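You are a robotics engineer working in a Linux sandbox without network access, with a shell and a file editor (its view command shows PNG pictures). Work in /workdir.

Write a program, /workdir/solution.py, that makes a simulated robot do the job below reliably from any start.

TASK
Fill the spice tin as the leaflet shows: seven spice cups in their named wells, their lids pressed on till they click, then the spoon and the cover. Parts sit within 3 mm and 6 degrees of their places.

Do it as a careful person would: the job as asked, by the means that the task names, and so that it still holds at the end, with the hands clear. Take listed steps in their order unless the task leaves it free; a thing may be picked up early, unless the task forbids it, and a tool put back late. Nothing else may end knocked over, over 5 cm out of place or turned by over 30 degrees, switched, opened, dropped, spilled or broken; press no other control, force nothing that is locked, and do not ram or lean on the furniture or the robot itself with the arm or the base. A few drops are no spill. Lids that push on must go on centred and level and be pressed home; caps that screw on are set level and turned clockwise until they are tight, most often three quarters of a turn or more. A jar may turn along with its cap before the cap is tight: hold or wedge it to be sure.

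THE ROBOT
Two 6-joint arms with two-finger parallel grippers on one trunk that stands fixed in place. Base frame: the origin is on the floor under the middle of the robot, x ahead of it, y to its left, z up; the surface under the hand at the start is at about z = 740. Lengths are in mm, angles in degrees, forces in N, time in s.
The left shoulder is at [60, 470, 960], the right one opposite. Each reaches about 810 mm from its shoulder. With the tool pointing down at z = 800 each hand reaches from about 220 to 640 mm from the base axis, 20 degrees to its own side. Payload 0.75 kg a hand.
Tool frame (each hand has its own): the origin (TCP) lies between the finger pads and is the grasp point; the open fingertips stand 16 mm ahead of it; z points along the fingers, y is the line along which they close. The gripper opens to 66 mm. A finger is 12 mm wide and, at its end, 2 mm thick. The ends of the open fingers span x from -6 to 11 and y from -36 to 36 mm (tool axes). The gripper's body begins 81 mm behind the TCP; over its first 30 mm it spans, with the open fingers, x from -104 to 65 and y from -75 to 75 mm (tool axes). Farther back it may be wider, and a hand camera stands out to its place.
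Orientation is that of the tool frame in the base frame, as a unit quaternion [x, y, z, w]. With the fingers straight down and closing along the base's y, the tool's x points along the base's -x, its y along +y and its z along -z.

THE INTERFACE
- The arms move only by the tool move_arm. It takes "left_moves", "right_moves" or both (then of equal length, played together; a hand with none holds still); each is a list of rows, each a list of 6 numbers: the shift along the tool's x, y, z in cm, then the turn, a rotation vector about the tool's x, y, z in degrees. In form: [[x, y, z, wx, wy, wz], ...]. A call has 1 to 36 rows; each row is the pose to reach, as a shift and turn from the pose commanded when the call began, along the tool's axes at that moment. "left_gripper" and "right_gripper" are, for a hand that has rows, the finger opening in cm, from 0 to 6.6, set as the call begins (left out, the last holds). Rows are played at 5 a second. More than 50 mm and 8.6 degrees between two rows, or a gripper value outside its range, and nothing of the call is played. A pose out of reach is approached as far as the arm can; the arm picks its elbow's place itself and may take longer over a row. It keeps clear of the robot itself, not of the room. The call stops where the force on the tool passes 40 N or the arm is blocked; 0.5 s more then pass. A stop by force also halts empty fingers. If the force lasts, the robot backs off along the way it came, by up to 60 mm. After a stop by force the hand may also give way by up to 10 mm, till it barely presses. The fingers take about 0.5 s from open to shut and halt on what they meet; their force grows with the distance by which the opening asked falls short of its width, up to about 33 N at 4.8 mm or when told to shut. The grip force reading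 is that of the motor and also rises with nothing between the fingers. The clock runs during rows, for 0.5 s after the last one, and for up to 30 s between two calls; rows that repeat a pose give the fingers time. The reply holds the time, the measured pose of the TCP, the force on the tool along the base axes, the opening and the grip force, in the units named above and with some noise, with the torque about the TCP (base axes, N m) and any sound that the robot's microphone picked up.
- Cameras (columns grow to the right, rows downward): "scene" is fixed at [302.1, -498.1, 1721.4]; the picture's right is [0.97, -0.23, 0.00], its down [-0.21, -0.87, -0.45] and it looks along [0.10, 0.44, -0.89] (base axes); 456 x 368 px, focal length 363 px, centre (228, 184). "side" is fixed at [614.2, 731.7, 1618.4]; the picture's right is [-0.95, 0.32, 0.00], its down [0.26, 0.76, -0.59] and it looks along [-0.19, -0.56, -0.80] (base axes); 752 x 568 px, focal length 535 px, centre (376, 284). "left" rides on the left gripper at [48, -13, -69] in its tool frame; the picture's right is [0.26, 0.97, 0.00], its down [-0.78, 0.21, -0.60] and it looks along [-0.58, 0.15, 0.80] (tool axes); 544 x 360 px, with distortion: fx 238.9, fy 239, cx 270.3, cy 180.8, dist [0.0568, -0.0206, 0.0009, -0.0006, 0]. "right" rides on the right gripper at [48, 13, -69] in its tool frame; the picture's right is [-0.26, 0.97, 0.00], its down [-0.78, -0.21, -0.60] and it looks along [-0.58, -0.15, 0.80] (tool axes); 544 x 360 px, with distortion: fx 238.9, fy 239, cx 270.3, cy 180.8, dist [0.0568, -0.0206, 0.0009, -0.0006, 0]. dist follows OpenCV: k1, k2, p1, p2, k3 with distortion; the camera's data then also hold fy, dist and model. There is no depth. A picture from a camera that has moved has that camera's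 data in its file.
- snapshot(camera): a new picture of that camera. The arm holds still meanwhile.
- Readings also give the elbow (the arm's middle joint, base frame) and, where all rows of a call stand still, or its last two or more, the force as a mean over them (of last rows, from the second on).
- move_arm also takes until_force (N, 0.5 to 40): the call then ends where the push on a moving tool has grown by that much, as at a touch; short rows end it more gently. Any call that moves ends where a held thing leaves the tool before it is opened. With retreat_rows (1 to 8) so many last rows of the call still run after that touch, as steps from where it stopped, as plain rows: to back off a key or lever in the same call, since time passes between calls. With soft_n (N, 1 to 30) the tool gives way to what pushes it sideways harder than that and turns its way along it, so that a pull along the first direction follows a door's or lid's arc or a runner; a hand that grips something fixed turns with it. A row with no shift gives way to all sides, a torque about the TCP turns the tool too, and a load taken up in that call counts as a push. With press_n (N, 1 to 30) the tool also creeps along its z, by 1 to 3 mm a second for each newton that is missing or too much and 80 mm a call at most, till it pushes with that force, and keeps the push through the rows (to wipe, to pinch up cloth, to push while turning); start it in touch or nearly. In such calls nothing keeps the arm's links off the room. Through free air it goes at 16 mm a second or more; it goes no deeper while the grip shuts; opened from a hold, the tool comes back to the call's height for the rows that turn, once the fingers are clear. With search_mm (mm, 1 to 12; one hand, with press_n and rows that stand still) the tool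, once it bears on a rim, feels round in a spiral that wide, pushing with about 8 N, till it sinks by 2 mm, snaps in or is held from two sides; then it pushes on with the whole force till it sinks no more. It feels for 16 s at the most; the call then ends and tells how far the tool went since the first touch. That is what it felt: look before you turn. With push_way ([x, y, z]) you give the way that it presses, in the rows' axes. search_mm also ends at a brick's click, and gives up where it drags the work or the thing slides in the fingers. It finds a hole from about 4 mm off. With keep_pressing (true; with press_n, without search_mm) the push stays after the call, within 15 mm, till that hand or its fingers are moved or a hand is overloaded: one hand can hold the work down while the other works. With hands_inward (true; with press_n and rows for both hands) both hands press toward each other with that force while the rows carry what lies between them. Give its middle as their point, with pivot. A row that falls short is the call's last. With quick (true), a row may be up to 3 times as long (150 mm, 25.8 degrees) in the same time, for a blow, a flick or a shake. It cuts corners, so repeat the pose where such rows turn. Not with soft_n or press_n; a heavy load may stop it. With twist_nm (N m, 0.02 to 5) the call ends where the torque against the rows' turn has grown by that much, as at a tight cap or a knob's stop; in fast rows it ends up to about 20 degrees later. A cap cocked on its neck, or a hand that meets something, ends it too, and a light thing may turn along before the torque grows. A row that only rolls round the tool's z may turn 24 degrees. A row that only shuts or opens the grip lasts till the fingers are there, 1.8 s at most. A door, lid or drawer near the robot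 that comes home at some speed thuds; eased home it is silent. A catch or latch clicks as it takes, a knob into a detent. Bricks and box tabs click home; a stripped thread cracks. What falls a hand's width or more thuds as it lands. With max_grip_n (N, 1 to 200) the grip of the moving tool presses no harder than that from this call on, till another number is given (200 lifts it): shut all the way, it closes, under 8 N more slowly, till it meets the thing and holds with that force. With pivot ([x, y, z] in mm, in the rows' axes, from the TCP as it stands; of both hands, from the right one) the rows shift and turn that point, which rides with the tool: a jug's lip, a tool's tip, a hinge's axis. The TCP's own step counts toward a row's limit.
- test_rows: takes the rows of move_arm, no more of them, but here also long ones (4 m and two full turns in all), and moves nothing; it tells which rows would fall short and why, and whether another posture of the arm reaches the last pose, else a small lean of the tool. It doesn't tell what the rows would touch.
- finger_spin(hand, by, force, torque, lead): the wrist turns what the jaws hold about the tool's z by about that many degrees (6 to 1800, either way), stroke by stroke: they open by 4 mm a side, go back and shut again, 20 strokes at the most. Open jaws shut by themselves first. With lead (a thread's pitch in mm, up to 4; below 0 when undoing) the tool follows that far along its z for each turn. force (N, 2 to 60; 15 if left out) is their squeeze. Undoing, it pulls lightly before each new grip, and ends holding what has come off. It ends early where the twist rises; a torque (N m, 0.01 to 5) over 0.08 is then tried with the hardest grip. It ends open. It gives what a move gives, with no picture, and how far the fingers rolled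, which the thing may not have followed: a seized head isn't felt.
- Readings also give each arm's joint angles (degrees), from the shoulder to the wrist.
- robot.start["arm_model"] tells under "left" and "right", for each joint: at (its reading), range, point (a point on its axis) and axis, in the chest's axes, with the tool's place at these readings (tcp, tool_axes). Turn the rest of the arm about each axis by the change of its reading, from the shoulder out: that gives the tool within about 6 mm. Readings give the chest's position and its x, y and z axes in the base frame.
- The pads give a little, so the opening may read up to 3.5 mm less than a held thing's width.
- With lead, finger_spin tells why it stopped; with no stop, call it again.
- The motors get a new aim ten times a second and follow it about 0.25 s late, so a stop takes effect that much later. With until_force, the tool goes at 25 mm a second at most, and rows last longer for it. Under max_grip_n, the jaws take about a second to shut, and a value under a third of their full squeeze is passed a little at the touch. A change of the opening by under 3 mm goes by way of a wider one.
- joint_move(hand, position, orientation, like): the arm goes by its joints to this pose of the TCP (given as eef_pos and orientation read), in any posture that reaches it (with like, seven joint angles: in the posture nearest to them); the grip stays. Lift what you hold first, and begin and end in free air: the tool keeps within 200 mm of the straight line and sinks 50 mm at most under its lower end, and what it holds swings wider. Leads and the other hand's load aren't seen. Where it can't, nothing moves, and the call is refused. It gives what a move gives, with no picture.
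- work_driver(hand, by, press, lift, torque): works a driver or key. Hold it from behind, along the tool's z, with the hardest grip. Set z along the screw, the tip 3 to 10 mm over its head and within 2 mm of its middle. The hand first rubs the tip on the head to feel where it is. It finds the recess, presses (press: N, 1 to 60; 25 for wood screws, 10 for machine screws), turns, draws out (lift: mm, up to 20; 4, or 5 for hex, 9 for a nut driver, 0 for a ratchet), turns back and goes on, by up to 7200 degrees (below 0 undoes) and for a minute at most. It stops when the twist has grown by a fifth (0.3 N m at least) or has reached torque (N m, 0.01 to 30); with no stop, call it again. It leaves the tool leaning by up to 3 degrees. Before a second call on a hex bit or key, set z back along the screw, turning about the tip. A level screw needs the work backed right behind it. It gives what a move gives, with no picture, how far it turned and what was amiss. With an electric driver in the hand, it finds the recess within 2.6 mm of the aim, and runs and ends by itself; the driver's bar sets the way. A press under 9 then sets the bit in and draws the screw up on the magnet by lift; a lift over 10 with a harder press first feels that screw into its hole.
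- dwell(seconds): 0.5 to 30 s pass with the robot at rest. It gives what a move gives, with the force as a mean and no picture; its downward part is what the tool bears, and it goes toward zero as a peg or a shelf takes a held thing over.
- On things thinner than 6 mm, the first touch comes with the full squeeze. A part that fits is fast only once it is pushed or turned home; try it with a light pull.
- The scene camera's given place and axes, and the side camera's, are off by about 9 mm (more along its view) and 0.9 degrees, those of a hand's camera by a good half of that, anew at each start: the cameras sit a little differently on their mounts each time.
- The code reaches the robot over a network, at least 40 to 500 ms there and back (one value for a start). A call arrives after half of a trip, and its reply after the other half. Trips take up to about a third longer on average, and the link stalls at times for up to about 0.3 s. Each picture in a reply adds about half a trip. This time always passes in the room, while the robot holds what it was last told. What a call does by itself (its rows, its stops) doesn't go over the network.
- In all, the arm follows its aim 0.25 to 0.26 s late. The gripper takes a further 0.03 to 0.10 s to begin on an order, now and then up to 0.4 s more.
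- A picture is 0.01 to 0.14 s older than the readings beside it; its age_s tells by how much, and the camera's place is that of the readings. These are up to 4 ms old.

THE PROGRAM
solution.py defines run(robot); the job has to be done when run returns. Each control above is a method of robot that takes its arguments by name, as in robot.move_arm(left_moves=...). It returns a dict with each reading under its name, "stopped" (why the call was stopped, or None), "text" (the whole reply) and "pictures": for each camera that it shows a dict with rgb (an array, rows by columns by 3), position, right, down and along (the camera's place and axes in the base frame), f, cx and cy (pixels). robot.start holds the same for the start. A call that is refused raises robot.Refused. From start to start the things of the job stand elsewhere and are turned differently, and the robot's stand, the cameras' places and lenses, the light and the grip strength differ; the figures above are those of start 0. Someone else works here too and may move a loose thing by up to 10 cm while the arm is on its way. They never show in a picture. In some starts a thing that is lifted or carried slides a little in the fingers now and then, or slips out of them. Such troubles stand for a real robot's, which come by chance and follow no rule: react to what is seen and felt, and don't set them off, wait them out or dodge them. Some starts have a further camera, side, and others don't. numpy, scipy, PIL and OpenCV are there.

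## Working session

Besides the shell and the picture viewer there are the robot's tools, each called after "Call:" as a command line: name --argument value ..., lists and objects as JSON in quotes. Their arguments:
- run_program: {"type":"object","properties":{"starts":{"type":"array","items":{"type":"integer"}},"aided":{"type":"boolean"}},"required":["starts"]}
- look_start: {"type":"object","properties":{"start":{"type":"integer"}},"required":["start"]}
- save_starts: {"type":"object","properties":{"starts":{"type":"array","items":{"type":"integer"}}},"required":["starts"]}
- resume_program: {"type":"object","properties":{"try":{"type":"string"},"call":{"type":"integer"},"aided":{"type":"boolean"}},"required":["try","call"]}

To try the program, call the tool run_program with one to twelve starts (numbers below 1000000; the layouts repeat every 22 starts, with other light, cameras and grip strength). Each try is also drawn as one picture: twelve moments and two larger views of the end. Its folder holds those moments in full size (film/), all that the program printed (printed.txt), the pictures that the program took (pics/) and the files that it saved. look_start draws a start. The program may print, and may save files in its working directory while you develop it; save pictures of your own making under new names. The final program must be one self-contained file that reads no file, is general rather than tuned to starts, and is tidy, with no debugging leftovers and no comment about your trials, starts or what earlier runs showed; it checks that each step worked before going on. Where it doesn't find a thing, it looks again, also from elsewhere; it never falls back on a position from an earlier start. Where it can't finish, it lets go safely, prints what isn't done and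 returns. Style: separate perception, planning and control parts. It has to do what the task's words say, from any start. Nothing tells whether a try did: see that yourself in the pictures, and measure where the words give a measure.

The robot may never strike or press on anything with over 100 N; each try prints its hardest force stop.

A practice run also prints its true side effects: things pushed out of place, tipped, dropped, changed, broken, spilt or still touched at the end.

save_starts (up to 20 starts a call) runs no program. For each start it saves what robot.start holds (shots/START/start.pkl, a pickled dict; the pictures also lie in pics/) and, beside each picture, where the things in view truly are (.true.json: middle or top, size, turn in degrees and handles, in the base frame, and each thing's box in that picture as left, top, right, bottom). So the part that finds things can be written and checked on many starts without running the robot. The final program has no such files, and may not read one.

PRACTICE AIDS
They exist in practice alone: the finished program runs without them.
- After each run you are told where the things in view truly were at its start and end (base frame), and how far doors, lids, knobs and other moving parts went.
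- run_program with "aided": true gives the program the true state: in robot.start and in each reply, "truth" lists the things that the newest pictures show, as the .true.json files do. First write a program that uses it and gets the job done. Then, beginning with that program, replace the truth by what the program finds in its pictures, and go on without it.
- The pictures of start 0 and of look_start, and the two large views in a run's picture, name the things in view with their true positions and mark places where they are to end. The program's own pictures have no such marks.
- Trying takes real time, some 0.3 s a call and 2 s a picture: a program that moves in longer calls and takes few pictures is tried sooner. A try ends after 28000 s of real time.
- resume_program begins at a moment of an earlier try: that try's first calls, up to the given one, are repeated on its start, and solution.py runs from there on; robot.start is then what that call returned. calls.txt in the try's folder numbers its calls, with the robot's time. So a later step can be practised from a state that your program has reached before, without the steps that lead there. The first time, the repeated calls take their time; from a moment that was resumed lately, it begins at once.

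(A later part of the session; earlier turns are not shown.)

```bash
cd /workdir; rm -rf tmp/src_033; cp -r src tmp/src_033
cat src/55_plan.py; grep -E "TOW|drag" runs/033_start159/trace.txt runs/033_start1087/trace.txt runs/017_start2/trace.txt | cut -c10-150; sed -n '/def drag/,/^$/p' src/60_arm.py
```

```text
# ======================================================================================================================
# Planning: which hand takes a part, how it holds it, and the way it carries it
# ======================================================================================================================

PLATFORM_FRONT, PLATFORM_TOP = 180.0, 838.0       # the robot's own base plate
LEANS = np.array([6, 14, 22, 28, 33, 38, 43, 50, 57]) * DEG
SWINGS = np.r_[12:90:6, 90:181:15, -12:-90:-6, -90:-170:-15] * DEG
HOVER = 85.0                                      # how far over a grip the hand looks and arrives

# Where a part is to go: its foot there (in the tin's frame, if `in_tin`), and how deep it sinks in on the way.
Place = namedtuple("Place", "foot entry in_tin")

# One hand's carrying of a part: the lean of the fingers, and the bearing of that lean at either end.
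Leg = namedtuple("Leg", "cost hand lean pick_head put_head place")
NO_LEG = Leg(np.inf, *[None] * 5)

# A shift of the tin by a pinch on its rim. The leg's place is that of the pinch.
Slide = namedtuple("Slide", "cost leg shift")

# The turning of a fallen cup: the tool's poses to take it and to let it go.
Turn = namedtuple("Turn", "cost hand start end")


def grip_pose(shape, foot, head, lean):
    axes = tool_axes(head, lean)
    middle = foot + UP * (shape.grip.tip + shape.grip.depth * np.cos(lean) + 6 * abs(np.sin(lean)))
    return Pose(middle - axes @ [3, 0, 16 - shape.grip.depth], axes)


@dataclass
class Hold:
    """A thing in the fingers, and the leg that it is on."""
    thing: Thing
    leg: Leg
    part: Pose      # its foot, in the tool frame

    def corners(self):
        return self.part(cylinder(*self.thing.shape.solids[0]))

    def tool_at(self, foot):
        """The tool's pose at the end of the leg, with the thing upright and its foot at this point."""
        axes = tool_axes(self.leg.put_head, self.leg.lean)
        axes = rot(np.cross(axes @ self.part.R[:, 2], UP)) @ axes
        return Pose(foot - axes @ self.part.p, axes)


def swing_of(hand, point, head):
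    return wrap(SIDE[hand] * (bearing(point - shoulder(hand)) - head))


def cheapest(options):
    return min(options, key=lambda option: option.cost, default=NO_LEG)


class Planner:
    """Plans for the world as it stands at one moment."""

    def __init__(self, world):
        self.world, self.solids, self.known = world, world.solids(), {}

    def foot_of(self, place):
        return self.world.tin(place.foot) if place.in_tin else place.foot

    def clearance(self, points, but=None):
        """Each point's distance from the surroundings, leaving out what stands right at `but`."""
        def beside(places):
            return abs(norm(places[..., None, :2] - self.solids[:, :2]) - self.solids[:, 2])

        x, y, z = points.T
        gaps = np.maximum(beside(points) - self.solids[:, 3], z[:, None] - self.solids[:, 4])
        front, low, high = self.world.leaflet
        return np.min([(gaps if but is None else gaps[:, beside(but) > 5]).min(1), z - TABLE,
                       np.maximum(x - PLATFORM_FRONT, z - PLATFORM_TOP) - 5,
                       np.max([front + 0.45 * (z - TABLE) - x, low - y, y - high], axis=0)], axis=0)

    def stance_cost(self, hand, shape, foot, head, lean, opening):
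        """How awkward a grip is: the nearer to joint limits and to other things, the more. Infinite if it can't be."""
        key = hand, shape.grip, tuple(foot), head, lean, opening
            self.known[key] = np.inf
            pose = grip_pose(shape, foot, head, lean)
            if reachable(hand, pose):
                q = np.array([inverse(hand, pose), inverse(hand, aloft(pose.shifted(UP * HOVER)))])
                slack = np.minimum(q - JOINT_LOW, JOINT_HIGH - q).min(0)
                gaps = self.clearance(pose(hand_points(opening)), but=foot)
                gap = min(gaps.min(), gaps[-len(HAND_BODY):].min() - 6)
                if slack.min() > 0 and gap > 1:
                    self.known[key] = 20 / (gap + 1) + 3 * np.sum(np.exp(-slack / (8 * DEG)))

    def head_choices(self, hand, thing, start, end):
        """The heads to pick and to put with, and an extra cost for each pair of them."""
        if thing.facing is None:
            picks, puts = (bearing(foot - shoulder(hand)) - SIDE[hand] * SWINGS for foot in (start, end))
            return picks, puts, 0
        # Shut on its flat sides the spoon turns to suit the fingers; its edges have to be met squarely.
        quarters, slants = np.array([(k, s) for k in range(4) for s in (range(-30, 31, 10) if k % 2 == 0 else [0])]).T
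        extra = np.where((quarters[:, None] - np.arange(4)) % 2, np.inf, 0)
        extra += (4 * (quarters % 2) + abs(slants) / 15)[:, None]
        puts = bearing(self.world.tin.R[:, 0]) + np.arange(4) * 90 * DEG
        return thing.facing + (90 * quarters + slants) * DEG, puts, extra

    def direct(self, thing, place, start=None, hands=HANDS):
        """The best single leg for a thing."""
        start, end, grip, legs = thing.foot if start is None else start, self.foot_of(place), thing.shape.grip, []
        for hand in hands:
            if norm((np.array([start, end]) - shoulder(hand))[:, :2]).max() > 780:
                continue
            picks, puts, extra = self.head_choices(hand, thing, start, end)
            a, b = swing_of(hand, start, picks)[:, None], swing_of(hand, end, puts)
            extra = extra + np.where(a * b > 0, 0.4 * (abs(a) + abs(b)) + 3 * (a < 0), np.inf)
            for lean in LEANS:
                putting = [self.stance_cost(hand, thing.shape, end, head, lean, grip.loose) for head in puts]
                if min(putting) < np.inf:
                    picking = [self.stance_cost(hand, thing.shape, start, head, lean, grip.wide) for head in picks]
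                    cost = extra + ((lean - 24 * DEG) / (14 * DEG)) ** 2 + np.add.outer(picking, putting)
                    i, j = np.unravel_index(cost.argmin(), cost.shape)
                    legs.append(Leg(cost[i, j], hand, lean, picks[i], puts[j], place))
        return cheapest(legs)

    def free_spots(self, thing):
        """Places on the table with room for a thing."""
        world, radius = self.world, thing.shape.radius
        spots = plan_grid(world.tin.p, 560, 20.0).reshape(-1, 3)
        spots = spots[(spots[:, 0] < world.leaflet[0] - radius - 30) & (world.room_at(spots, but=thing) > radius + 22)]
        return [foot for foot in spots if world.table.from_edge(foot) > radius + 18]

    def relay(self, thing, place):
        """The first of two legs: to a spot on the table from which the thing can be taken on."""
        spots, legs = self.free_spots(thing), []
        first = min(HANDS, key=lambda hand: norm(thing.foot - shoulder(hand)))
        for second in HANDS:
            def awkwardness(foot):
                stretch = sum((norm((foot - shoulder(hand))[:2]) - 480) ** 2 for hand in (first, second))
                return stretch / 200 + 0.2 * norm(foot - thing.foot) - min(self.world.room_at(foot, thing), 80)

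            for foot in sorted(spots, key=awkwardness)[:12:3]:
                onward = self.direct(thing, place, foot, [second])
                if onward.cost < np.inf:
                    leg = self.direct(thing, Place(foot, 0, False), hands=[first])
                    legs.append(leg._replace(cost=leg.cost + onward.cost))
        return cheapest(legs)

    def route(self, thing, place):
        """The leg to do next for a thing: straight to its place, or else to a spot on the way."""
        leg = self.direct(thing, place)
        return leg if leg.cost < 25 or thing.shape is SPOON else cheapest([leg, self.relay(thing, place)])

    def with_tin_shifted(self, shift):
        world = copy.copy(self.world)
        world.tin = world.tin.shifted(shift)
        return Planner(world)

    def towing(self, thing, place):
        """The first of one or two slides that take the tin just far enough for the thing to be put in."""
        shifts = [way * length for length in range(20, 150, 15) for way in ring(36) if self.tin_has_room(way * length)]
        slides, best = [self.sliding(shift) for shift in shifts], NO_LEG
        for shift, slide in zip(shifts, slides):
            if slide.cost < best.cost and self.helps(shift, thing, place):
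                best = slide
        for shift in shifts:
            if best.cost == np.inf and self.helps(shift, thing, place):
                best = cheapest(s._replace(cost=s.cost + self.with_tin_shifted(s.shift).sliding(shift - s.shift).cost)
                                for s in slides if s.cost < np.inf)
        return best

    def helps(self, shift, thing, place):
        return self.with_tin_shifted(shift - 10 * unit(shift)).route(thing, place).cost < np.inf

    def tin_has_room(self, shift):
        world = self.world
        track = world.tin.p + np.outer([0.25, 0.5, 0.75, 1], shift)
        return (all(norm((track - t.foot)[:, :2]).min() > TIN_RADIUS + t.shape.radius + 8 for t in world.things)
                and world.table.from_edge(track[-1]) > TIN_RADIUS - 10
                and track[-1, 0] < world.leaflet[0] - TIN_RADIUS - 20)

    def sliding(self, shift):
        """The best way to pull the tin along, or else to push it."""
        if not self.tin_has_room(shift):
            return NO_LEG
        tin, slides = self.world.tin, []
        for hand, pushes, slant, side, lean in itertools.product(HANDS, (0, 1), range(-24, 25, 8), (-90, 90), LEANS):
            around = bearing(shift) + (180 + slant / 3 if pushes else slant) * DEG
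            foot, head = tin.p + RIM_RADIUS * heading(around), around + side * DEG
            if reachable(hand, grip_pose(RIM, foot + shift, head, lean)):
                leg = Leg(self.stance_cost(hand, RIM, foot, head, lean, RIM.grip.wide), hand, lean, head, head,
                          Place(tin.inverse()(foot), 0, True))
                slides.append(Slide(leg.cost + 3 * lean + 8 * pushes + abs(slant) / 6 + norm(shift) / 12, leg, shift))
        return cheapest(slides)

    def righting(self, cup):
        """The best way to tip a fallen cup back until it settles on its foot, or else to lay it handy for that.

        The fingers shut on its sides, or a quarter turn from that on the top of its ends, by which it can't be tipped.
        """
        def cost_of(hand, *stance):
            return self.stance_cost(hand, FALLEN_CUP, *stance, FALLEN_CUP.grip.wide)

        spots = sorted(self.free_spots(cup), key=lambda p: norm(p - cup.foot) - 4 * min(self.world.room_at(p, cup), 80))
        turns = []
        for hand, quarter, lean in itertools.product(HANDS, range(4), np.r_[LEANS, -LEANS]):
            across, rise, tips = quarter * 90 * DEG, UP * 18 * (quarter % 2), {0, (70, 0, -70, 0)[quarter] * DEG}
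            start = cup.foot + rise, cup.facing + across, lean
            if cost_of(hand, *start) == np.inf:
                continue
            for foot, tip, mouth in itertools.product(spots[:60:8], tips, np.arange(0, 360, 30) * DEG):
                end = foot + rise, mouth + across, lean + tip
                later = 0 if tip else 50 + cost_of(hand, foot, mouth + np.pi, 33 * DEG)
                turns.append(Turn(cost_of(hand, *start) + cost_of(hand, *end) + later + norm(foot - cup.foot) / 50,
                                  hand, grip_pose(FALLEN_CUP, *start), grip_pose(FALLEN_CUP, *end)))
        return cheapest(turns)

    def onward(self, hold, place):
        """The leg under way, led to a place anew with the grip that it has."""
        leg, thing, end, legs = hold.leg, hold.thing, self.foot_of(place), []
        for head in self.head_choices(leg.hand, thing, end, end)[1]:
            swing = swing_of(leg.hand, end, head)
            faces_right = thing.facing is None or abs(wrap(head - leg.put_head, np.pi)) < 45 * DEG
            if faces_right and swing * swing_of(leg.hand, thing.foot, leg.pick_head) > 0:
                cost = self.stance_cost(leg.hand, thing.shape, end, head, leg.lean, thing.shape.grip.loose)
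                legs.append(leg._replace(cost=cost + 0.4 * abs(swing), put_head=head, place=place))
        return cheapest(legs)

    def parking(self, hold):
        """The leg under way, led to a free spot near where it began. The spoon goes back into its stand."""
        thing = hold.thing
        spots = [] if thing.shape is SPOON else self.free_spots(thing)
        for foot in sorted(spots, key=lambda foot: norm(foot - thing.foot)):
            leg = self.onward(hold, Place(foot, 0, False))
            if leg.cost < np.inf:
                return leg
        return hold.leg._replace(put_head=hold.leg.pick_head, place=Place(thing.foot, 19, False))

    def next_lid(self, hand):
        """The lid to fetch next and its well, so that few lids have to change hands, and `hand` goes on if it can."""
        lids, names = self.world.all_of(LID), [name for name in self.world.filled if name not in self.world.lidded]
        legs = [[self.direct(lid, lid_place(name)) for name in names] for lid in lids]
        costs = np.minimum([[leg.cost for leg in row] for row in legs], 30)
        i, j = min(zip(*linear_sum_assignment(costs)),
                   key=lambda pair: costs[pair] + 10 * (legs[pair[0]][pair[1]].hand != hand))
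        return lids[i], names[j]

    def carry_path(self, hand, start, goal, opening, load):
        """Carries a load (its corners in the tool frame) upright, and no higher than need be, to over a pose."""
        wrists = [pose([0, 0, -HAND_LENGTH]) - shoulder(hand) for pose in (start, goal)]
        a, b = (np.array([bearing(w), norm(w[:2]), wrap(bearing(pose.R[:, 0]) - bearing(w))])
                for w, pose in zip(wrists, (start, goal)))
        points = np.vstack([hand_points(opening)[::2], load])
        lowest, best = start(load)[:, 2].min() - TABLE, (-np.inf, None)
        for height, pull in sorted(itertools.product(range(58, 140, 10), (0, 50, 100, 160, -50)),
                                   key=lambda choice: choice[0] + 0.25 * abs(choice[1])):
            poses = []
            for s in eased(max((norm(goal.p - start.p) + 2 * abs(pull)) / 28, abs(b - a)[::2].sum() / (6 * DEG))):
                around, out, swing = a + (b - a) * s
                axes = rot_z(around + swing - a[0] - a[2]) @ start.R
                wrist = heading(around) * (out - 4 * s * (1 - s) * pull) + UP * (wrists[0][2] + height - lowest)
                poses.append(Pose(shoulder(hand) + wrist + axes[:, 2] * HAND_LENGTH, axes))
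            gap = min(self.clearance(pose(points)).min() - 20 * (not reachable(hand, pose)) for pose in poses)
            best = max(best, (gap, poses), key=lambda option: option[0])
            if gap > 10:
                break
        return straight_path(hand, start, Pose(np.r_[start.p[:2], best[1][0].p[2]], start.R), 15) + [
            inverse(hand, pose) for pose in best[1]]


def cup_place(name):
    return Place(WELLS[name] + UP * WELL_FLOOR, 14, True)


def lid_place(name):
    return Place(WELLS[name] + UP * LID_SEAT, 5, True)


SPOON_PLACE, COVER_PLACE = Place(SOCKET + UP * 12, 22, True), Place(UP * 14, 15, True)
start159/trace.txt: 384  216   TOW mustard[420.4 273.2 740. ]
start159/trace.txt: 414  230    drag [-33.5  10.2   0. ] -> None [436.8  61.  776. ] F [1.4 2.3 0.2] w 1.8
start159/trace.txt: 837  486   TOW spoon[ 434.  -194.3  740. ]
start159/trace.txt: 870  507    drag [-79.7 -51.7   0. ] -> None [379.9 -90.6 776.1] F [-1.9 -3.8  4.8] w 2.6
start1087/trace.txt: 859  449   TOW cover[ 623.1 -183.   740. ]
start1087/trace.txt: 915  469    drag [-71.3  36.3   0. ] -> None [470.5 261.7 776.4] F [1.2 0.7 0. ] w 1.7
start1087/trace.txt: 922  474   TOW cover[ 623.1 -183.   740. ]
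start1087/trace.txt: 959  493    drag [-29.5 -57.9   0. ] -> None [453.4  21.7 776.9] F [ 9.  -6.6 -3.7] w 2.7
start2/trace.txt: 745  397   TOW spoon[ 398.9 -155.3  740. ]
start2/trace.txt: 792  419    drag [-36.3 -71.3   0. ] -> None [ 468.8 -168.2  774.8] F [4.8 5.6 1. ] w 2.3
    def drag(self, shift):
        """Slides a heavy thing over the table, pulling the harder the farther the tool stays behind."""
        start, pull = self.pose, np.zeros(3)
        for share in [*np.linspace(0, 1, int(norm(shift) / 10) + 2)[1:], 1, 1]:
            goal = start.shifted(share * shift)
            q = inverse(self.hand, goal)
            self.follow([q + self.bend(q, pull)] * 2, learn=False)
            J = jacobian(self.hand, q)[:2]
            pull[:2] += 0.7 * np.linalg.solve(J / STIFFNESS @ J.T, (goal.p - self.pose.p)[:2])
            pull *= self.HARDEST_PULL / max(norm(pull), self.HARDEST_PULL)
```

```bash
cd /workdir; ls; ls src; wc -l src/*
```

```text
__pycache__
dev
pics
runs
shots
solution.py
src
start0
tmp
00_head.py
10_kin.py
15_shapes.py
20_view.py
25_fit.py
30_tin.py
35_spot.py
40_world.py
50_paths.py
55_plan.py
60_arm.py
65_scout.py
70_job.py
   15 src/00_head.py
  153 src/10_kin.py
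   87 src/15_shapes.py
   93 src/20_view.py
  116 src/25_fit.py
  143 src/30_tin.py
  184 src/35_spot.py
  140 src/40_world.py
  113 src/50_paths.py
  276 src/55_plan.py
  152 src/60_arm.py
  119 src/65_scout.py
  296 src/70_job.py
 1887 total
```

```bash
cd /workdir; cat src/70_job*
```

```text
# ======================================================================================================================
# Control: the job
# ======================================================================================================================

class Job:
    HOPS = ((0, 0), (0, 0), (2, 0), (-2, 0), (0, 2), (0, -2), (4, 0), (-4, 0))      # along and across the pads

    def __init__(self, robot):
        self.rig, self.world = Rig(robot), World()
        self.scout = Scout(self.rig, self.world)
        self.hold = None
        self.troubled = False      # by a setback not yet recovered from

    @property
    def arm(self):
        return self.rig.arm

    def fill_tin(self):
        world = self.world
        if not self.persist(self.scout.get_bearings, 2):
            raise Impasse("not found: " + (", ".join(world.missing()) if world.tin else "tin"))
        for name in WELLS:
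            self.bring(world.named(name), cup_place(name))
            world.filled.append(name)
        for _ in WELLS:
            lid, name = Planner(world).next_lid(self.arm.hand)
            self.bring(lid, lid_place(name))
            world.lidded.append(name)
        self.bring(world.named("spoon"), SPOON_PLACE)
        world.has_spoon = True
        self.bring(world.named("cover"), COVER_PLACE)
        world.has_cover = True

    def persist(self, step, times):
        """Repeats a step until it tells of success, and recovers from its setbacks. Tells whether that came about."""
        for _ in range(times):
            try:
                if self.troubled:
                    self.recover()
                self.troubled = False
                if step():
                    return True
            except Setback as setback:
                print("Setback: %s." % setback)
                self.troubled = True
        return False

    def bring(self, thing, place):
        """Gets a thing to its place, by as many legs and tries as that takes."""
        def advance():
            if thing.in_place:
                return self.check(thing, place)
            if self.hold:
                self.put()
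            else:
                self.fetch(thing, place)
            return False

        if not self.persist(advance, 24):
            raise Impasse("the %s won't go to its place" % thing)

    def fetch(self, thing, place):
        """Plans the thing's next leg and takes hold of it, unless something else has to be done first."""
        if thing.shape is SPOON and thing.facing is None:
            self.scout.measure_bowl(thing)
            return
        if thing.shape is CUP and thing.facing is not None:
            self.stand_up(thing)
            return
        leg = Planner(self.world).route(thing, place)
        if leg.cost == np.inf:
            self.tow(thing, place)
        elif self.close_in(thing, leg):
            self.hold = Hold(thing, leg, self.grasp(thing, leg))
            self.arm.load = thing.shape.grip.weight
            self.world.take_up(thing)

    def close_in(self, thing, leg):
        """Looks at a thing from over its grip, and tells whether it stands where the leg was planned for."""
        pose, planned = grip_pose(thing.shape, thing.foot, leg.pick_head, leg.lean), thing.foot
        view = self.scout.look_from(leg.hand, aloft(pose.shifted(UP * HOVER)))
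        self.world.follow_changes(view)
        foot = pinpoint(view, thing.shape, thing.foot, 20)
        if foot is None:
            self.scout.find_again(thing)
        else:
            thing.foot = foot
        if foot is None or norm(foot - planned) > 15:
            thing.facing = None
            return False
        return Planner(self.world).stance_cost(leg.hand, thing.shape, foot, leg.pick_head, leg.lean,
                                               thing.shape.grip.wide) < np.inf

    def grasp(self, thing, leg):
        """From over a thing: takes a close look at it, and takes hold of it. Gives its pose in the tool frame."""
        arm, shape, grip = self.arm, thing.shape, thing.shape.grip
        arm.line(grip_pose(shape, thing.foot + UP * (shape.height - grip.tip + 17), leg.pick_head, leg.lean),
                 opening=grip.wide)
        foot = pinpoint(arm.look(), shape, thing.foot, 8)
        if foot is None:
            raise Setback("the %s is not where it was" % thing)
        thing.foot = foot
        self.pinch(shape, grip_pose(shape, foot, leg.pick_head, leg.lean))
        part = arm.pose.inverse() @ Pose(thing.foot)
        return part.shifted([0, -part(UP * (grip.tip + grip.depth))[1], 0])

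    def pinch(self, shape, pose):
        """Lowers the open fingers round a shape and shuts them."""
        arm, grip = self.arm, shape.grip
        arm.settle(pose.shifted(UP * (shape.height - grip.tip + 5)), 1.5)
        if arm.lower(pose, slack=5.5) > 5:
            raise Setback("the fingers met something on their way down")
        arm.relax()
        arm.set_fingers(0, grip.squeeze)
        if not grip.held[0] < arm.opening < grip.held[1]:
            raise Setback("the fingers got no proper hold")

    def stand_up(self, cup):
        """Looks how a fallen cup has come to rest, and turns it unless it stands by now."""
        self.scout.find_again(cup)
        if cup.facing is None:
            return
        turn = Planner(self.world).righting(cup)
        if turn.cost == np.inf:
            raise Impasse("the %s has fallen over where it can't be taken" % cup)
        arm = self.rig.use(turn.hand)
        arm.travel(aloft(turn.start), opening=66)
        self.pinch(FALLEN_CUP, turn.start)
        arm.travel(turn.end.shifted(UP * 15))
        arm.lower(turn.end)
        cup.foot = at_height(turn.end.p, 0)
        self.let_go(FALLEN_CUP.grip)

    def tow(self, thing, place):
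        """Pulls the tin by its rim to where a thing's place is within reach."""
        slide = Planner(self.world).towing(thing, place)
        if slide.cost == np.inf:
            raise Impasse("the %s or its place is out of reach" % thing)
        leg, planned = slide.leg, self.world.tin(slide.leg.place.foot)
        view = self.scout.look_from(leg.hand, aloft(grip_pose(RIM, planned, leg.pick_head, leg.lean)))
        foot = self.look_at_tin(view, view.free)(leg.place.foot)
        if norm(foot - planned) < 10:
            self.arm.line(grip_pose(RIM, foot + UP * 50, leg.pick_head, leg.lean), opening=RIM.grip.wide)
            self.pinch(RIM, grip_pose(RIM, foot, leg.pick_head, leg.lean))
            start = self.arm.pose
            self.arm.drag(slide.shift)
            self.world.tin = self.world.tin.shifted((self.arm.pose.p - start.p) * [1, 1, 0])
            self.let_go(RIM.grip)
            view = self.arm.look()
            self.look_at_tin(view, view.free)

    def look_at_tin(self, view, free):
        """Brings the tin's pose up to date, stepping back if too little of it shows. Gives it just as it was seen."""
        arm, world = self.arm, self.world
        fit = track_tin(view, world.tin, world.filled, free)
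        if fit is None:
            path = [arm.q] + vantage_path(view, free, world.tin.p)
            arm.follow(path)
            fit = track_tin(arm.look(), world.tin, world.filled, free)
            arm.follow(path[::-1])
        if fit is None:
            if self.hold:
                self.set_aside()
            self.scout.find_tin_again()
            raise Setback("the tin was lost from sight")
        world.tin = levelled(fit.pose)
        return fit.pose

    def take_aim(self):
        """Measures the held thing and its place in one picture. Gives the tool's pose that joins the two."""
        hold, view = self.hold, self.arm.look()
        shape, place = hold.thing.shape, hold.leg.place
        hold.part = fit_held(view, shape, hold.part)
        free = seen_past(view, shape, hold.part)
        foot = self.look_at_tin(view, free)(place.foot) if place.in_tin else place.foot
        if place.in_tin and shape is LID:
            seat = UP * (LID_SEAT - WELL_FLOOR)
            cup = fit_part(view, CUP, foot - seat, 2, doubt=spread(1, 0.5, 0.01), free=free)
            foot = cup.pose(seat) if cup.support > 0.7 and cup.seen > 0.3 else foot
        return hold.tool_at(foot)

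    def put(self):
        """Carries the held thing to the end of its leg, seats it there and lets it go.

        What does not go in is set aside for a fresh grip; a lid soon, as the pressing may tilt it in the fingers.
        """
        hold, arm, planner = self.hold, self.arm, Planner(self.world)
        thing, place = hold.thing, hold.leg.place
        foot = planner.foot_of(place)
        end = hold.tool_at(foot)
        arm.follow(planner.carry_path(arm.hand, arm.pose, end, arm.opening, hold.corners()))
        for hop in self.HOPS[:2] if thing.shape is LID else self.HOPS:
            if not self.holds():
                raise Setback("the %s slipped out of the fingers" % thing)
            goal = self.take_aim()
            if norm((goal.p - end.p)[:2]) > 8:
                raise Setback("the %s did not arrive over its place" % thing)
            goal = goal.shifted(rot_z(hold.leg.put_head)[:, :2] @ hop)
            arm.settle(goal.shifted(UP * (place.entry + 4)), 1 if place.entry else 3, hold.part.p)
            if self.seat(goal):
                self.world.set_down(thing, np.r_[(arm.pose @ hold.part).p[:2], foot[2]], place.in_tin)
                self.hold = None
                self.let_go(thing.shape.grip)
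                return
            arm.relax()
            arm.line(goal.shifted(UP * (place.entry + 20)), step=8)
        if place.in_tin:
            self.set_aside()
        raise Setback("the %s does not go in" % thing)

    def seat(self, goal):
        """Lowers the held thing and presses it home: a lid until it clicks. Tells whether it went in."""
        arm, place = self.arm, self.hold.leg.place
        arm.sounds.clear()
        short = arm.lower(goal.shifted(-UP))
        if place.in_tin and self.hold.thing.shape is LID:
            for force in (4, 4, 4, 4, 4, 4):
                clicked = arm.heard("snap")
                arm.press(force)
                if clicked:
                    break
            return arm.heard("snap")
        if short > 3:
            arm.press(3)
            short = arm.lower(goal.shifted(-UP))
        return short < max(6, place.entry / 2)

    def let_go(self, grip):
        self.arm.load = 0
        self.arm.relax()
        self.arm.set_fingers(grip.loose)
        self.arm.line(aloft(self.arm.pose.shifted(UP * 50)), step=15)
        self.arm.set_fingers(66)

    def check(self, thing, place):
        """Looks whether a thing that was let go sits in its place. If not, it is to be fetched again."""
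        view, shape = self.arm.look(), thing.shape
        tin = self.world.tin if shape is COVER else self.look_at_tin(view, view.free)
        foot = tin(place.foot)
        if shape is LID:
            return True      # its click has told that it is home
        if shape is SPOON:
            seated = socket_is_filled(view, tin)
        else:
            fit = fit_part(view, shape, foot, 8, rises=(0, 5, 10), doubt=spread(3, 3, 3))
            seated = fit.support > 0.55 and norm(fit.pose.p - foot) < 4 and tilt_of(fit.pose) * shape.radius < 2.5
            foot = fit.pose.p if fit.support > 0.55 else at_height(foot, 0)
        if not seated:
            self.world.set_down(thing, foot)
        return seated

    def holds(self):
        low, high = self.hold.thing.shape.grip.held
        return low - 2 < self.arm.opening < high + 2

    def set_aside(self):
        self.hold.leg = Planner(self.world).parking(self.hold)
        self.put()

    def recover(self):
        """After a setback: gets the hand into free air, finds what it has lost, and plans anew for what it holds."""
        arm = self.arm
        lost = self.hold.thing if self.hold and not self.holds() else None
        if lost:
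            self.world.set_down(lost, at_height(arm.pose.p, 0))
            self.hold, arm.load = None, 0
        arm.relax()
        if not self.hold:
            arm.set_fingers(min(arm.opening + 10, 66))
        arm.line(aloft(arm.pose), step=12, learn=False)
        arm.get_in_step()
        if lost:
            self.scout.find_again(lost)
        elif self.hold:
            planner, place = Planner(self.world), self.hold.leg.place
            leg = planner.onward(self.hold, place) if place.in_tin else NO_LEG
            self.hold.leg = leg if leg.cost < np.inf else planner.parking(self.hold)

    def stand_down(self):
        """Puts down what is held and takes the hand away."""
        if self.hold:
            self.set_aside()
        self.rig.rest()
        return True


def run(robot):
    job = Job(robot)
    for stage in (job.fill_tin, lambda: job.persist(job.stand_down, 4)):
        try:
            stage()
        except (Impasse, robot.Refused) as trouble:
            print("Giving up: %s." % trouble)
    print("Not done: " + "; ".join(job.world.undone()) if job.world.undone() else "The tin is filled and covered.")
```

```bash
cd /workdir; cat src/55_plan.py
```

```text
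# ======================================================================================================================
# Planning: which hand takes a part, how it holds it, and the way it carries it
# ======================================================================================================================

PLATFORM_FRONT, PLATFORM_TOP = 180.0, 838.0       # the robot's own base plate
LEANS = np.array([6, 14, 22, 28, 33, 38, 43, 50, 57]) * DEG
SWINGS = np.r_[12:90:6, 90:181:15, -12:-90:-6, -90:-170:-15] * DEG
HOVER = 85.0                                      # how far over a grip the hand looks and arrives

# Where a part is to go: its foot there (in the tin's frame, if `in_tin`), and how deep it sinks in on the way.
Place = namedtuple("Place", "foot entry in_tin")

# One hand's carrying of a part: the lean of the fingers, and the bearing of that lean at either end.
Leg = namedtuple("Leg", "cost hand lean pick_head put_head place")
NO_LEG = Leg(np.inf, *[None] * 5)

# A shift of the tin by a pinch on its rim. The leg's place is that of the pinch.
Slide = namedtuple("Slide", "cost leg shift")

# The turning of a fallen cup: the tool's poses to take it and to let it go.
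Turn = namedtuple("Turn", "cost hand start end")


def grip_pose(shape, foot, head, lean):
    axes = tool_axes(head, lean)
    middle = foot + UP * (shape.grip.tip + shape.grip.depth * np.cos(lean) + 6 * abs(np.sin(lean)))
    return Pose(middle - axes @ [3, 0, 16 - shape.grip.depth], axes)


@dataclass
class Hold:
    """A thing in the fingers, and the leg that it is on."""
    thing: Thing
    leg: Leg
    part: Pose      # its foot, in the tool frame

    def corners(self):
        return self.part(cylinder(*self.thing.shape.solids[0]))

    def tool_at(self, foot):
        """The tool's pose at the end of the leg, with the thing upright and its foot at this point."""
        axes = tool_axes(self.leg.put_head, self.leg.lean)
        axes = rot(np.cross(axes @ self.part.R[:, 2], UP)) @ axes
        return Pose(foot - axes @ self.part.p, axes)


def swing_of(hand, point, head):
    return wrap(SIDE[hand] * (bearing(point - shoulder(hand)) - head))


def cheapest(options):
    return min(options, key=lambda option: option.cost, default=NO_LEG)


class Planner:
    """Plans for the world as it stands at one moment."""

    def __init__(self, world):
        self.world, self.solids, self.known = world, world.solids(), {}

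    def foot_of(self, place):
        return self.world.tin(place.foot) if place.in_tin else place.foot

    def clearance(self, points, but=None):
        """Each point's distance from the surroundings, leaving out what stands right at `but`."""
        def beside(places):
            return abs(norm(places[..., None, :2] - self.solids[:, :2]) - self.solids[:, 2])

        x, y, z = points.T
        gaps = np.maximum(beside(points) - self.solids[:, 3], z[:, None] - self.solids[:, 4])
        front, low, high = self.world.leaflet
        return np.min([(gaps if but is None else gaps[:, beside(but) > 5]).min(1), z - TABLE,
                       np.maximum(x - PLATFORM_FRONT, z - PLATFORM_TOP) - 5,
                       np.max([front + 0.45 * (z - TABLE) - x, low - y, y - high], axis=0)], axis=0)

    def stance_cost(self, hand, shape, foot, head, lean, opening):
        """How awkward a grip is: the nearer to joint limits and to other things, the more. Infinite if it can't be."""
        key = hand, shape.grip, tuple(foot), head, lean, opening
            self.known[key] = np.inf
            pose = grip_pose(shape, foot, head, lean)
            if reachable(hand, pose):
                q = np.array([inverse(hand, pose), inverse(hand, aloft(pose.shifted(UP * HOVER)))])
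                slack = np.minimum(q - JOINT_LOW, JOINT_HIGH - q).min(0)
                gaps = self.clearance(pose(hand_points(opening)), but=foot)
                gap = min(gaps.min(), gaps[-len(HAND_BODY):].min() - 6)
                if slack.min() > 0 and gap > 1:
                    self.known[key] = 20 / (gap + 1) + 3 * np.sum(np.exp(-slack / (8 * DEG)))

    def head_choices(self, hand, thing, start, end):
        """The heads to pick and to put with, and an extra cost for each pair of them."""
        if thing.facing is None:
            picks, puts = (bearing(foot - shoulder(hand)) - SIDE[hand] * SWINGS for foot in (start, end))
            return picks, puts, 0
        # Shut on its flat sides the spoon turns to suit the fingers; its edges have to be met squarely.
        quarters, slants = np.array([(k, s) for k in range(4) for s in (range(-30, 31, 10) if k % 2 == 0 else [0])]).T
        extra = np.where((quarters[:, None] - np.arange(4)) % 2, np.inf, 0)
        extra += (4 * (quarters % 2) + abs(slants) / 15)[:, None]
        puts = bearing(self.world.tin.R[:, 0]) + np.arange(4) * 90 * DEG
        return thing.facing + (90 * quarters + slants) * DEG, puts, extra

    def direct(self, thing, place, start=None, hands=HANDS):
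        """The best single leg for a thing."""
        start, end, grip, legs = thing.foot if start is None else start, self.foot_of(place), thing.shape.grip, []
        for hand in hands:
            if norm((np.array([start, end]) - shoulder(hand))[:, :2]).max() > 780:
                continue
            picks, puts, extra = self.head_choices(hand, thing, start, end)
            a, b = swing_of(hand, start, picks)[:, None], swing_of(hand, end, puts)
            extra = extra + np.where(a * b > 0, 0.4 * (abs(a) + abs(b)) + 3 * (a < 0), np.inf)
            for lean in LEANS:
                putting = [self.stance_cost(hand, thing.shape, end, head, lean, grip.loose) for head in puts]
                if min(putting) < np.inf:
                    picking = [self.stance_cost(hand, thing.shape, start, head, lean, grip.wide) for head in picks]
                    cost = extra + ((lean - 24 * DEG) / (14 * DEG)) ** 2 + np.add.outer(picking, putting)
                    i, j = np.unravel_index(cost.argmin(), cost.shape)
                    legs.append(Leg(cost[i, j], hand, lean, picks[i], puts[j], place))
        return cheapest(legs)

    def free_spots(self, thing):
        """Places on the table with room for a thing."""
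        world, radius = self.world, thing.shape.radius
        spots = plan_grid(world.tin.p, 560, 20.0).reshape(-1, 3)
        spots = spots[(spots[:, 0] < world.leaflet[0] - radius - 30) & (world.room_at(spots, but=thing) > radius + 22)]
        return [foot for foot in spots if world.table.from_edge(foot) > radius + 18]

    def relay(self, thing, place):
        """The first of two legs: to a spot on the table from which the thing can be taken on."""
        spots, legs = self.free_spots(thing), []
        first = min(HANDS, key=lambda hand: norm(thing.foot - shoulder(hand)))
        for second in HANDS:
            def awkwardness(foot):
                stretch = sum((norm((foot - shoulder(hand))[:2]) - 480) ** 2 for hand in (first, second))
                return stretch / 200 + 0.2 * norm(foot - thing.foot) - min(self.world.room_at(foot, thing), 80)

            for foot in sorted(spots, key=awkwardness)[:12:3]:
                onward = self.direct(thing, place, foot, [second])
                if onward.cost < np.inf:
                    leg = self.direct(thing, Place(foot, 0, False), hands=[first])
                    legs.append(leg._replace(cost=leg.cost + onward.cost))
        return cheapest(legs)

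    def route(self, thing, place):
        """The leg to do next for a thing: straight to its place, or else to a spot on the way."""
        leg = self.direct(thing, place)
        return leg if leg.cost < 25 or thing.shape is SPOON else cheapest([leg, self.relay(thing, place)])

    def with_tin_shifted(self, shift):
        world = copy.copy(self.world)
        world.tin = world.tin.shifted(shift)
        return Planner(world)

    def towing(self, thing, place):
        """The first of one or two slides that take the tin just far enough for the thing to be put in."""
        shifts = [way * length for length in range(20, 150, 15) for way in ring(36) if self.tin_has_room(way * length)]
        slides, best = [self.sliding(shift) for shift in shifts], NO_LEG
        for shift, slide in zip(shifts, slides):
            if slide.cost < best.cost and self.helps(shift, thing, place):
                best = slide
        for shift in shifts:
            if best.cost == np.inf and self.helps(shift, thing, place):
                best = cheapest(s._replace(cost=s.cost + self.with_tin_shifted(s.shift).sliding(shift - s.shift).cost)
                                for s in slides if s.cost < np.inf)
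        return best

    def helps(self, shift, thing, place):
        return self.with_tin_shifted(shift - 10 * unit(shift)).route(thing, place).cost < np.inf

    def tin_has_room(self, shift):
        world = self.world
        track = world.tin.p + np.outer([0.25, 0.5, 0.75, 1], shift)
        return (all(norm((track - t.foot)[:, :2]).min() > TIN_RADIUS + t.shape.radius + 8 for t in world.things)
                and world.table.from_edge(track[-1]) > TIN_RADIUS - 10
                and track[-1, 0] < world.leaflet[0] - TIN_RADIUS - 20)

    def sliding(self, shift):
        """The best way to pull the tin along, or else to push it."""
        if not self.tin_has_room(shift):
            return NO_LEG
        tin, slides = self.world.tin, []
        for hand, pushes, slant, side, lean in itertools.product(HANDS, (0, 1), range(-24, 25, 8), (-90, 90), LEANS):
            around = bearing(shift) + (180 + slant / 3 if pushes else slant) * DEG
            foot, head = tin.p + RIM_RADIUS * heading(around), around + side * DEG
            if reachable(hand, grip_pose(RIM, foot + shift, head, lean)):
                leg = Leg(self.stance_cost(hand, RIM, foot, head, lean, RIM.grip.wide), hand, lean, head, head,
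                          Place(tin.inverse()(foot), 0, True))
                slides.append(Slide(leg.cost + 3 * lean + 8 * pushes + abs(slant) / 6 + norm(shift) / 12, leg, shift))
        return cheapest(slides)

    def righting(self, cup):
        """The best way to tip a fallen cup back until it settles on its foot, or else to lay it handy for that.

        The fingers shut on its sides, or a quarter turn from that on the top of its ends, by which it can't be tipped.
        """
        def cost_of(hand, *stance):
            return self.stance_cost(hand, FALLEN_CUP, *stance, FALLEN_CUP.grip.wide)

        spots = sorted(self.free_spots(cup), key=lambda p: norm(p - cup.foot) - 4 * min(self.world.room_at(p, cup), 80))
        turns = []
        for hand, quarter, lean in itertools.product(HANDS, range(4), np.r_[LEANS, -LEANS]):
            across, rise, tips = quarter * 90 * DEG, UP * 18 * (quarter % 2), {0, (70, 0, -70, 0)[quarter] * DEG}
            start = cup.foot + rise, cup.facing + across, lean
            if cost_of(hand, *start) == np.inf:
                continue
            for foot, tip, mouth in itertools.product(spots[:60:8], tips, np.arange(0, 360, 30) * DEG):
                end = foot + rise, mouth + across, lean + tip
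                later = 0 if tip else 50 + cost_of(hand, foot, mouth + np.pi, 33 * DEG)
                turns.append(Turn(cost_of(hand, *start) + cost_of(hand, *end) + later + norm(foot - cup.foot) / 50,
                                  hand, grip_pose(FALLEN_CUP, *start), grip_pose(FALLEN_CUP, *end)))
        return cheapest(turns)

    def onward(self, hold, place):
        """The leg under way, led to a place anew with the grip that it has."""
        leg, thing, end, legs = hold.leg, hold.thing, self.foot_of(place), []
        for head in self.head_choices(leg.hand, thing, end, end)[1]:
            swing = swing_of(leg.hand, end, head)
            faces_right = thing.facing is None or abs(wrap(head - leg.put_head, np.pi)) < 45 * DEG
            if faces_right and swing * swing_of(leg.hand, thing.foot, leg.pick_head) > 0:
                cost = self.stance_cost(leg.hand, thing.shape, end, head, leg.lean, thing.shape.grip.loose)
                legs.append(leg._replace(cost=cost + 0.4 * abs(swing), put_head=head, place=place))
        return cheapest(legs)

    def parking(self, hold):
        """The leg under way, led to a free spot near where it began. The spoon goes back into its stand."""
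        thing = hold.thing
        spots = [] if thing.shape is SPOON else self.free_spots(thing)
        for foot in sorted(spots, key=lambda foot: norm(foot - thing.foot)):
            leg = self.onward(hold, Place(foot, 0, False))
            if leg.cost < np.inf:
                return leg
        return hold.leg._replace(put_head=hold.leg.pick_head, place=Place(thing.foot, 19, False))

    def next_lid(self, hand):
        """The lid to fetch next and its well, so that few lids have to change hands, and `hand` goes on if it can."""
        lids, names = self.world.all_of(LID), [name for name in self.world.filled if name not in self.world.lidded]
        legs = [[self.direct(lid, lid_place(name)) for name in names] for lid in lids]
        costs = np.minimum([[leg.cost for leg in row] for row in legs], 30)
        i, j = min(zip(*linear_sum_assignment(costs)),
                   key=lambda pair: costs[pair] + 10 * (legs[pair[0]][pair[1]].hand != hand))
        return lids[i], names[j]

    def carry_path(self, hand, start, goal, opening, load):
        """Carries a load (its corners in the tool frame) upright, and no higher than need be, to over a pose."""
        wrists = [pose([0, 0, -HAND_LENGTH]) - shoulder(hand) for pose in (start, goal)]
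        a, b = (np.array([bearing(w), norm(w[:2]), wrap(bearing(pose.R[:, 0]) - bearing(w))])
                for w, pose in zip(wrists, (start, goal)))
        points = np.vstack([hand_points(opening)[::2], load])
        lowest, best = start(load)[:, 2].min() - TABLE, (-np.inf, None)
        for height, pull in sorted(itertools.product(range(58, 140, 10), (0, 50, 100, 160, -50)),
                                   key=lambda choice: choice[0] + 0.25 * abs(choice[1])):
            poses = []
            for s in eased(max((norm(goal.p - start.p) + 2 * abs(pull)) / 28, abs(b - a)[::2].sum() / (6 * DEG))):
                around, out, swing = a + (b - a) * s
                axes = rot_z(around + swing - a[0] - a[2]) @ start.R
                wrist = heading(around) * (out - 4 * s * (1 - s) * pull) + UP * (wrists[0][2] + height - lowest)
                poses.append(Pose(shoulder(hand) + wrist + axes[:, 2] * HAND_LENGTH, axes))
            gap = min(self.clearance(pose(points)).min() - 20 * (not reachable(hand, pose)) for pose in poses)
            best = max(best, (gap, poses), key=lambda option: option[0])
            if gap > 10:
                break
        return straight_path(hand, start, Pose(np.r_[start.p[:2], best[1][0].p[2]], start.R), 15) + [
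            inverse(hand, pose) for pose in best[1]]


def cup_place(name):
    return Place(WELLS[name] + UP * WELL_FLOOR, 14, True)


def lid_place(name):
    return Place(WELLS[name] + UP * LID_SEAT, 5, True)


SPOON_PLACE, COVER_PLACE = Place(SOCKET + UP * 12, 22, True), Place(UP * 14, 15, True)
```

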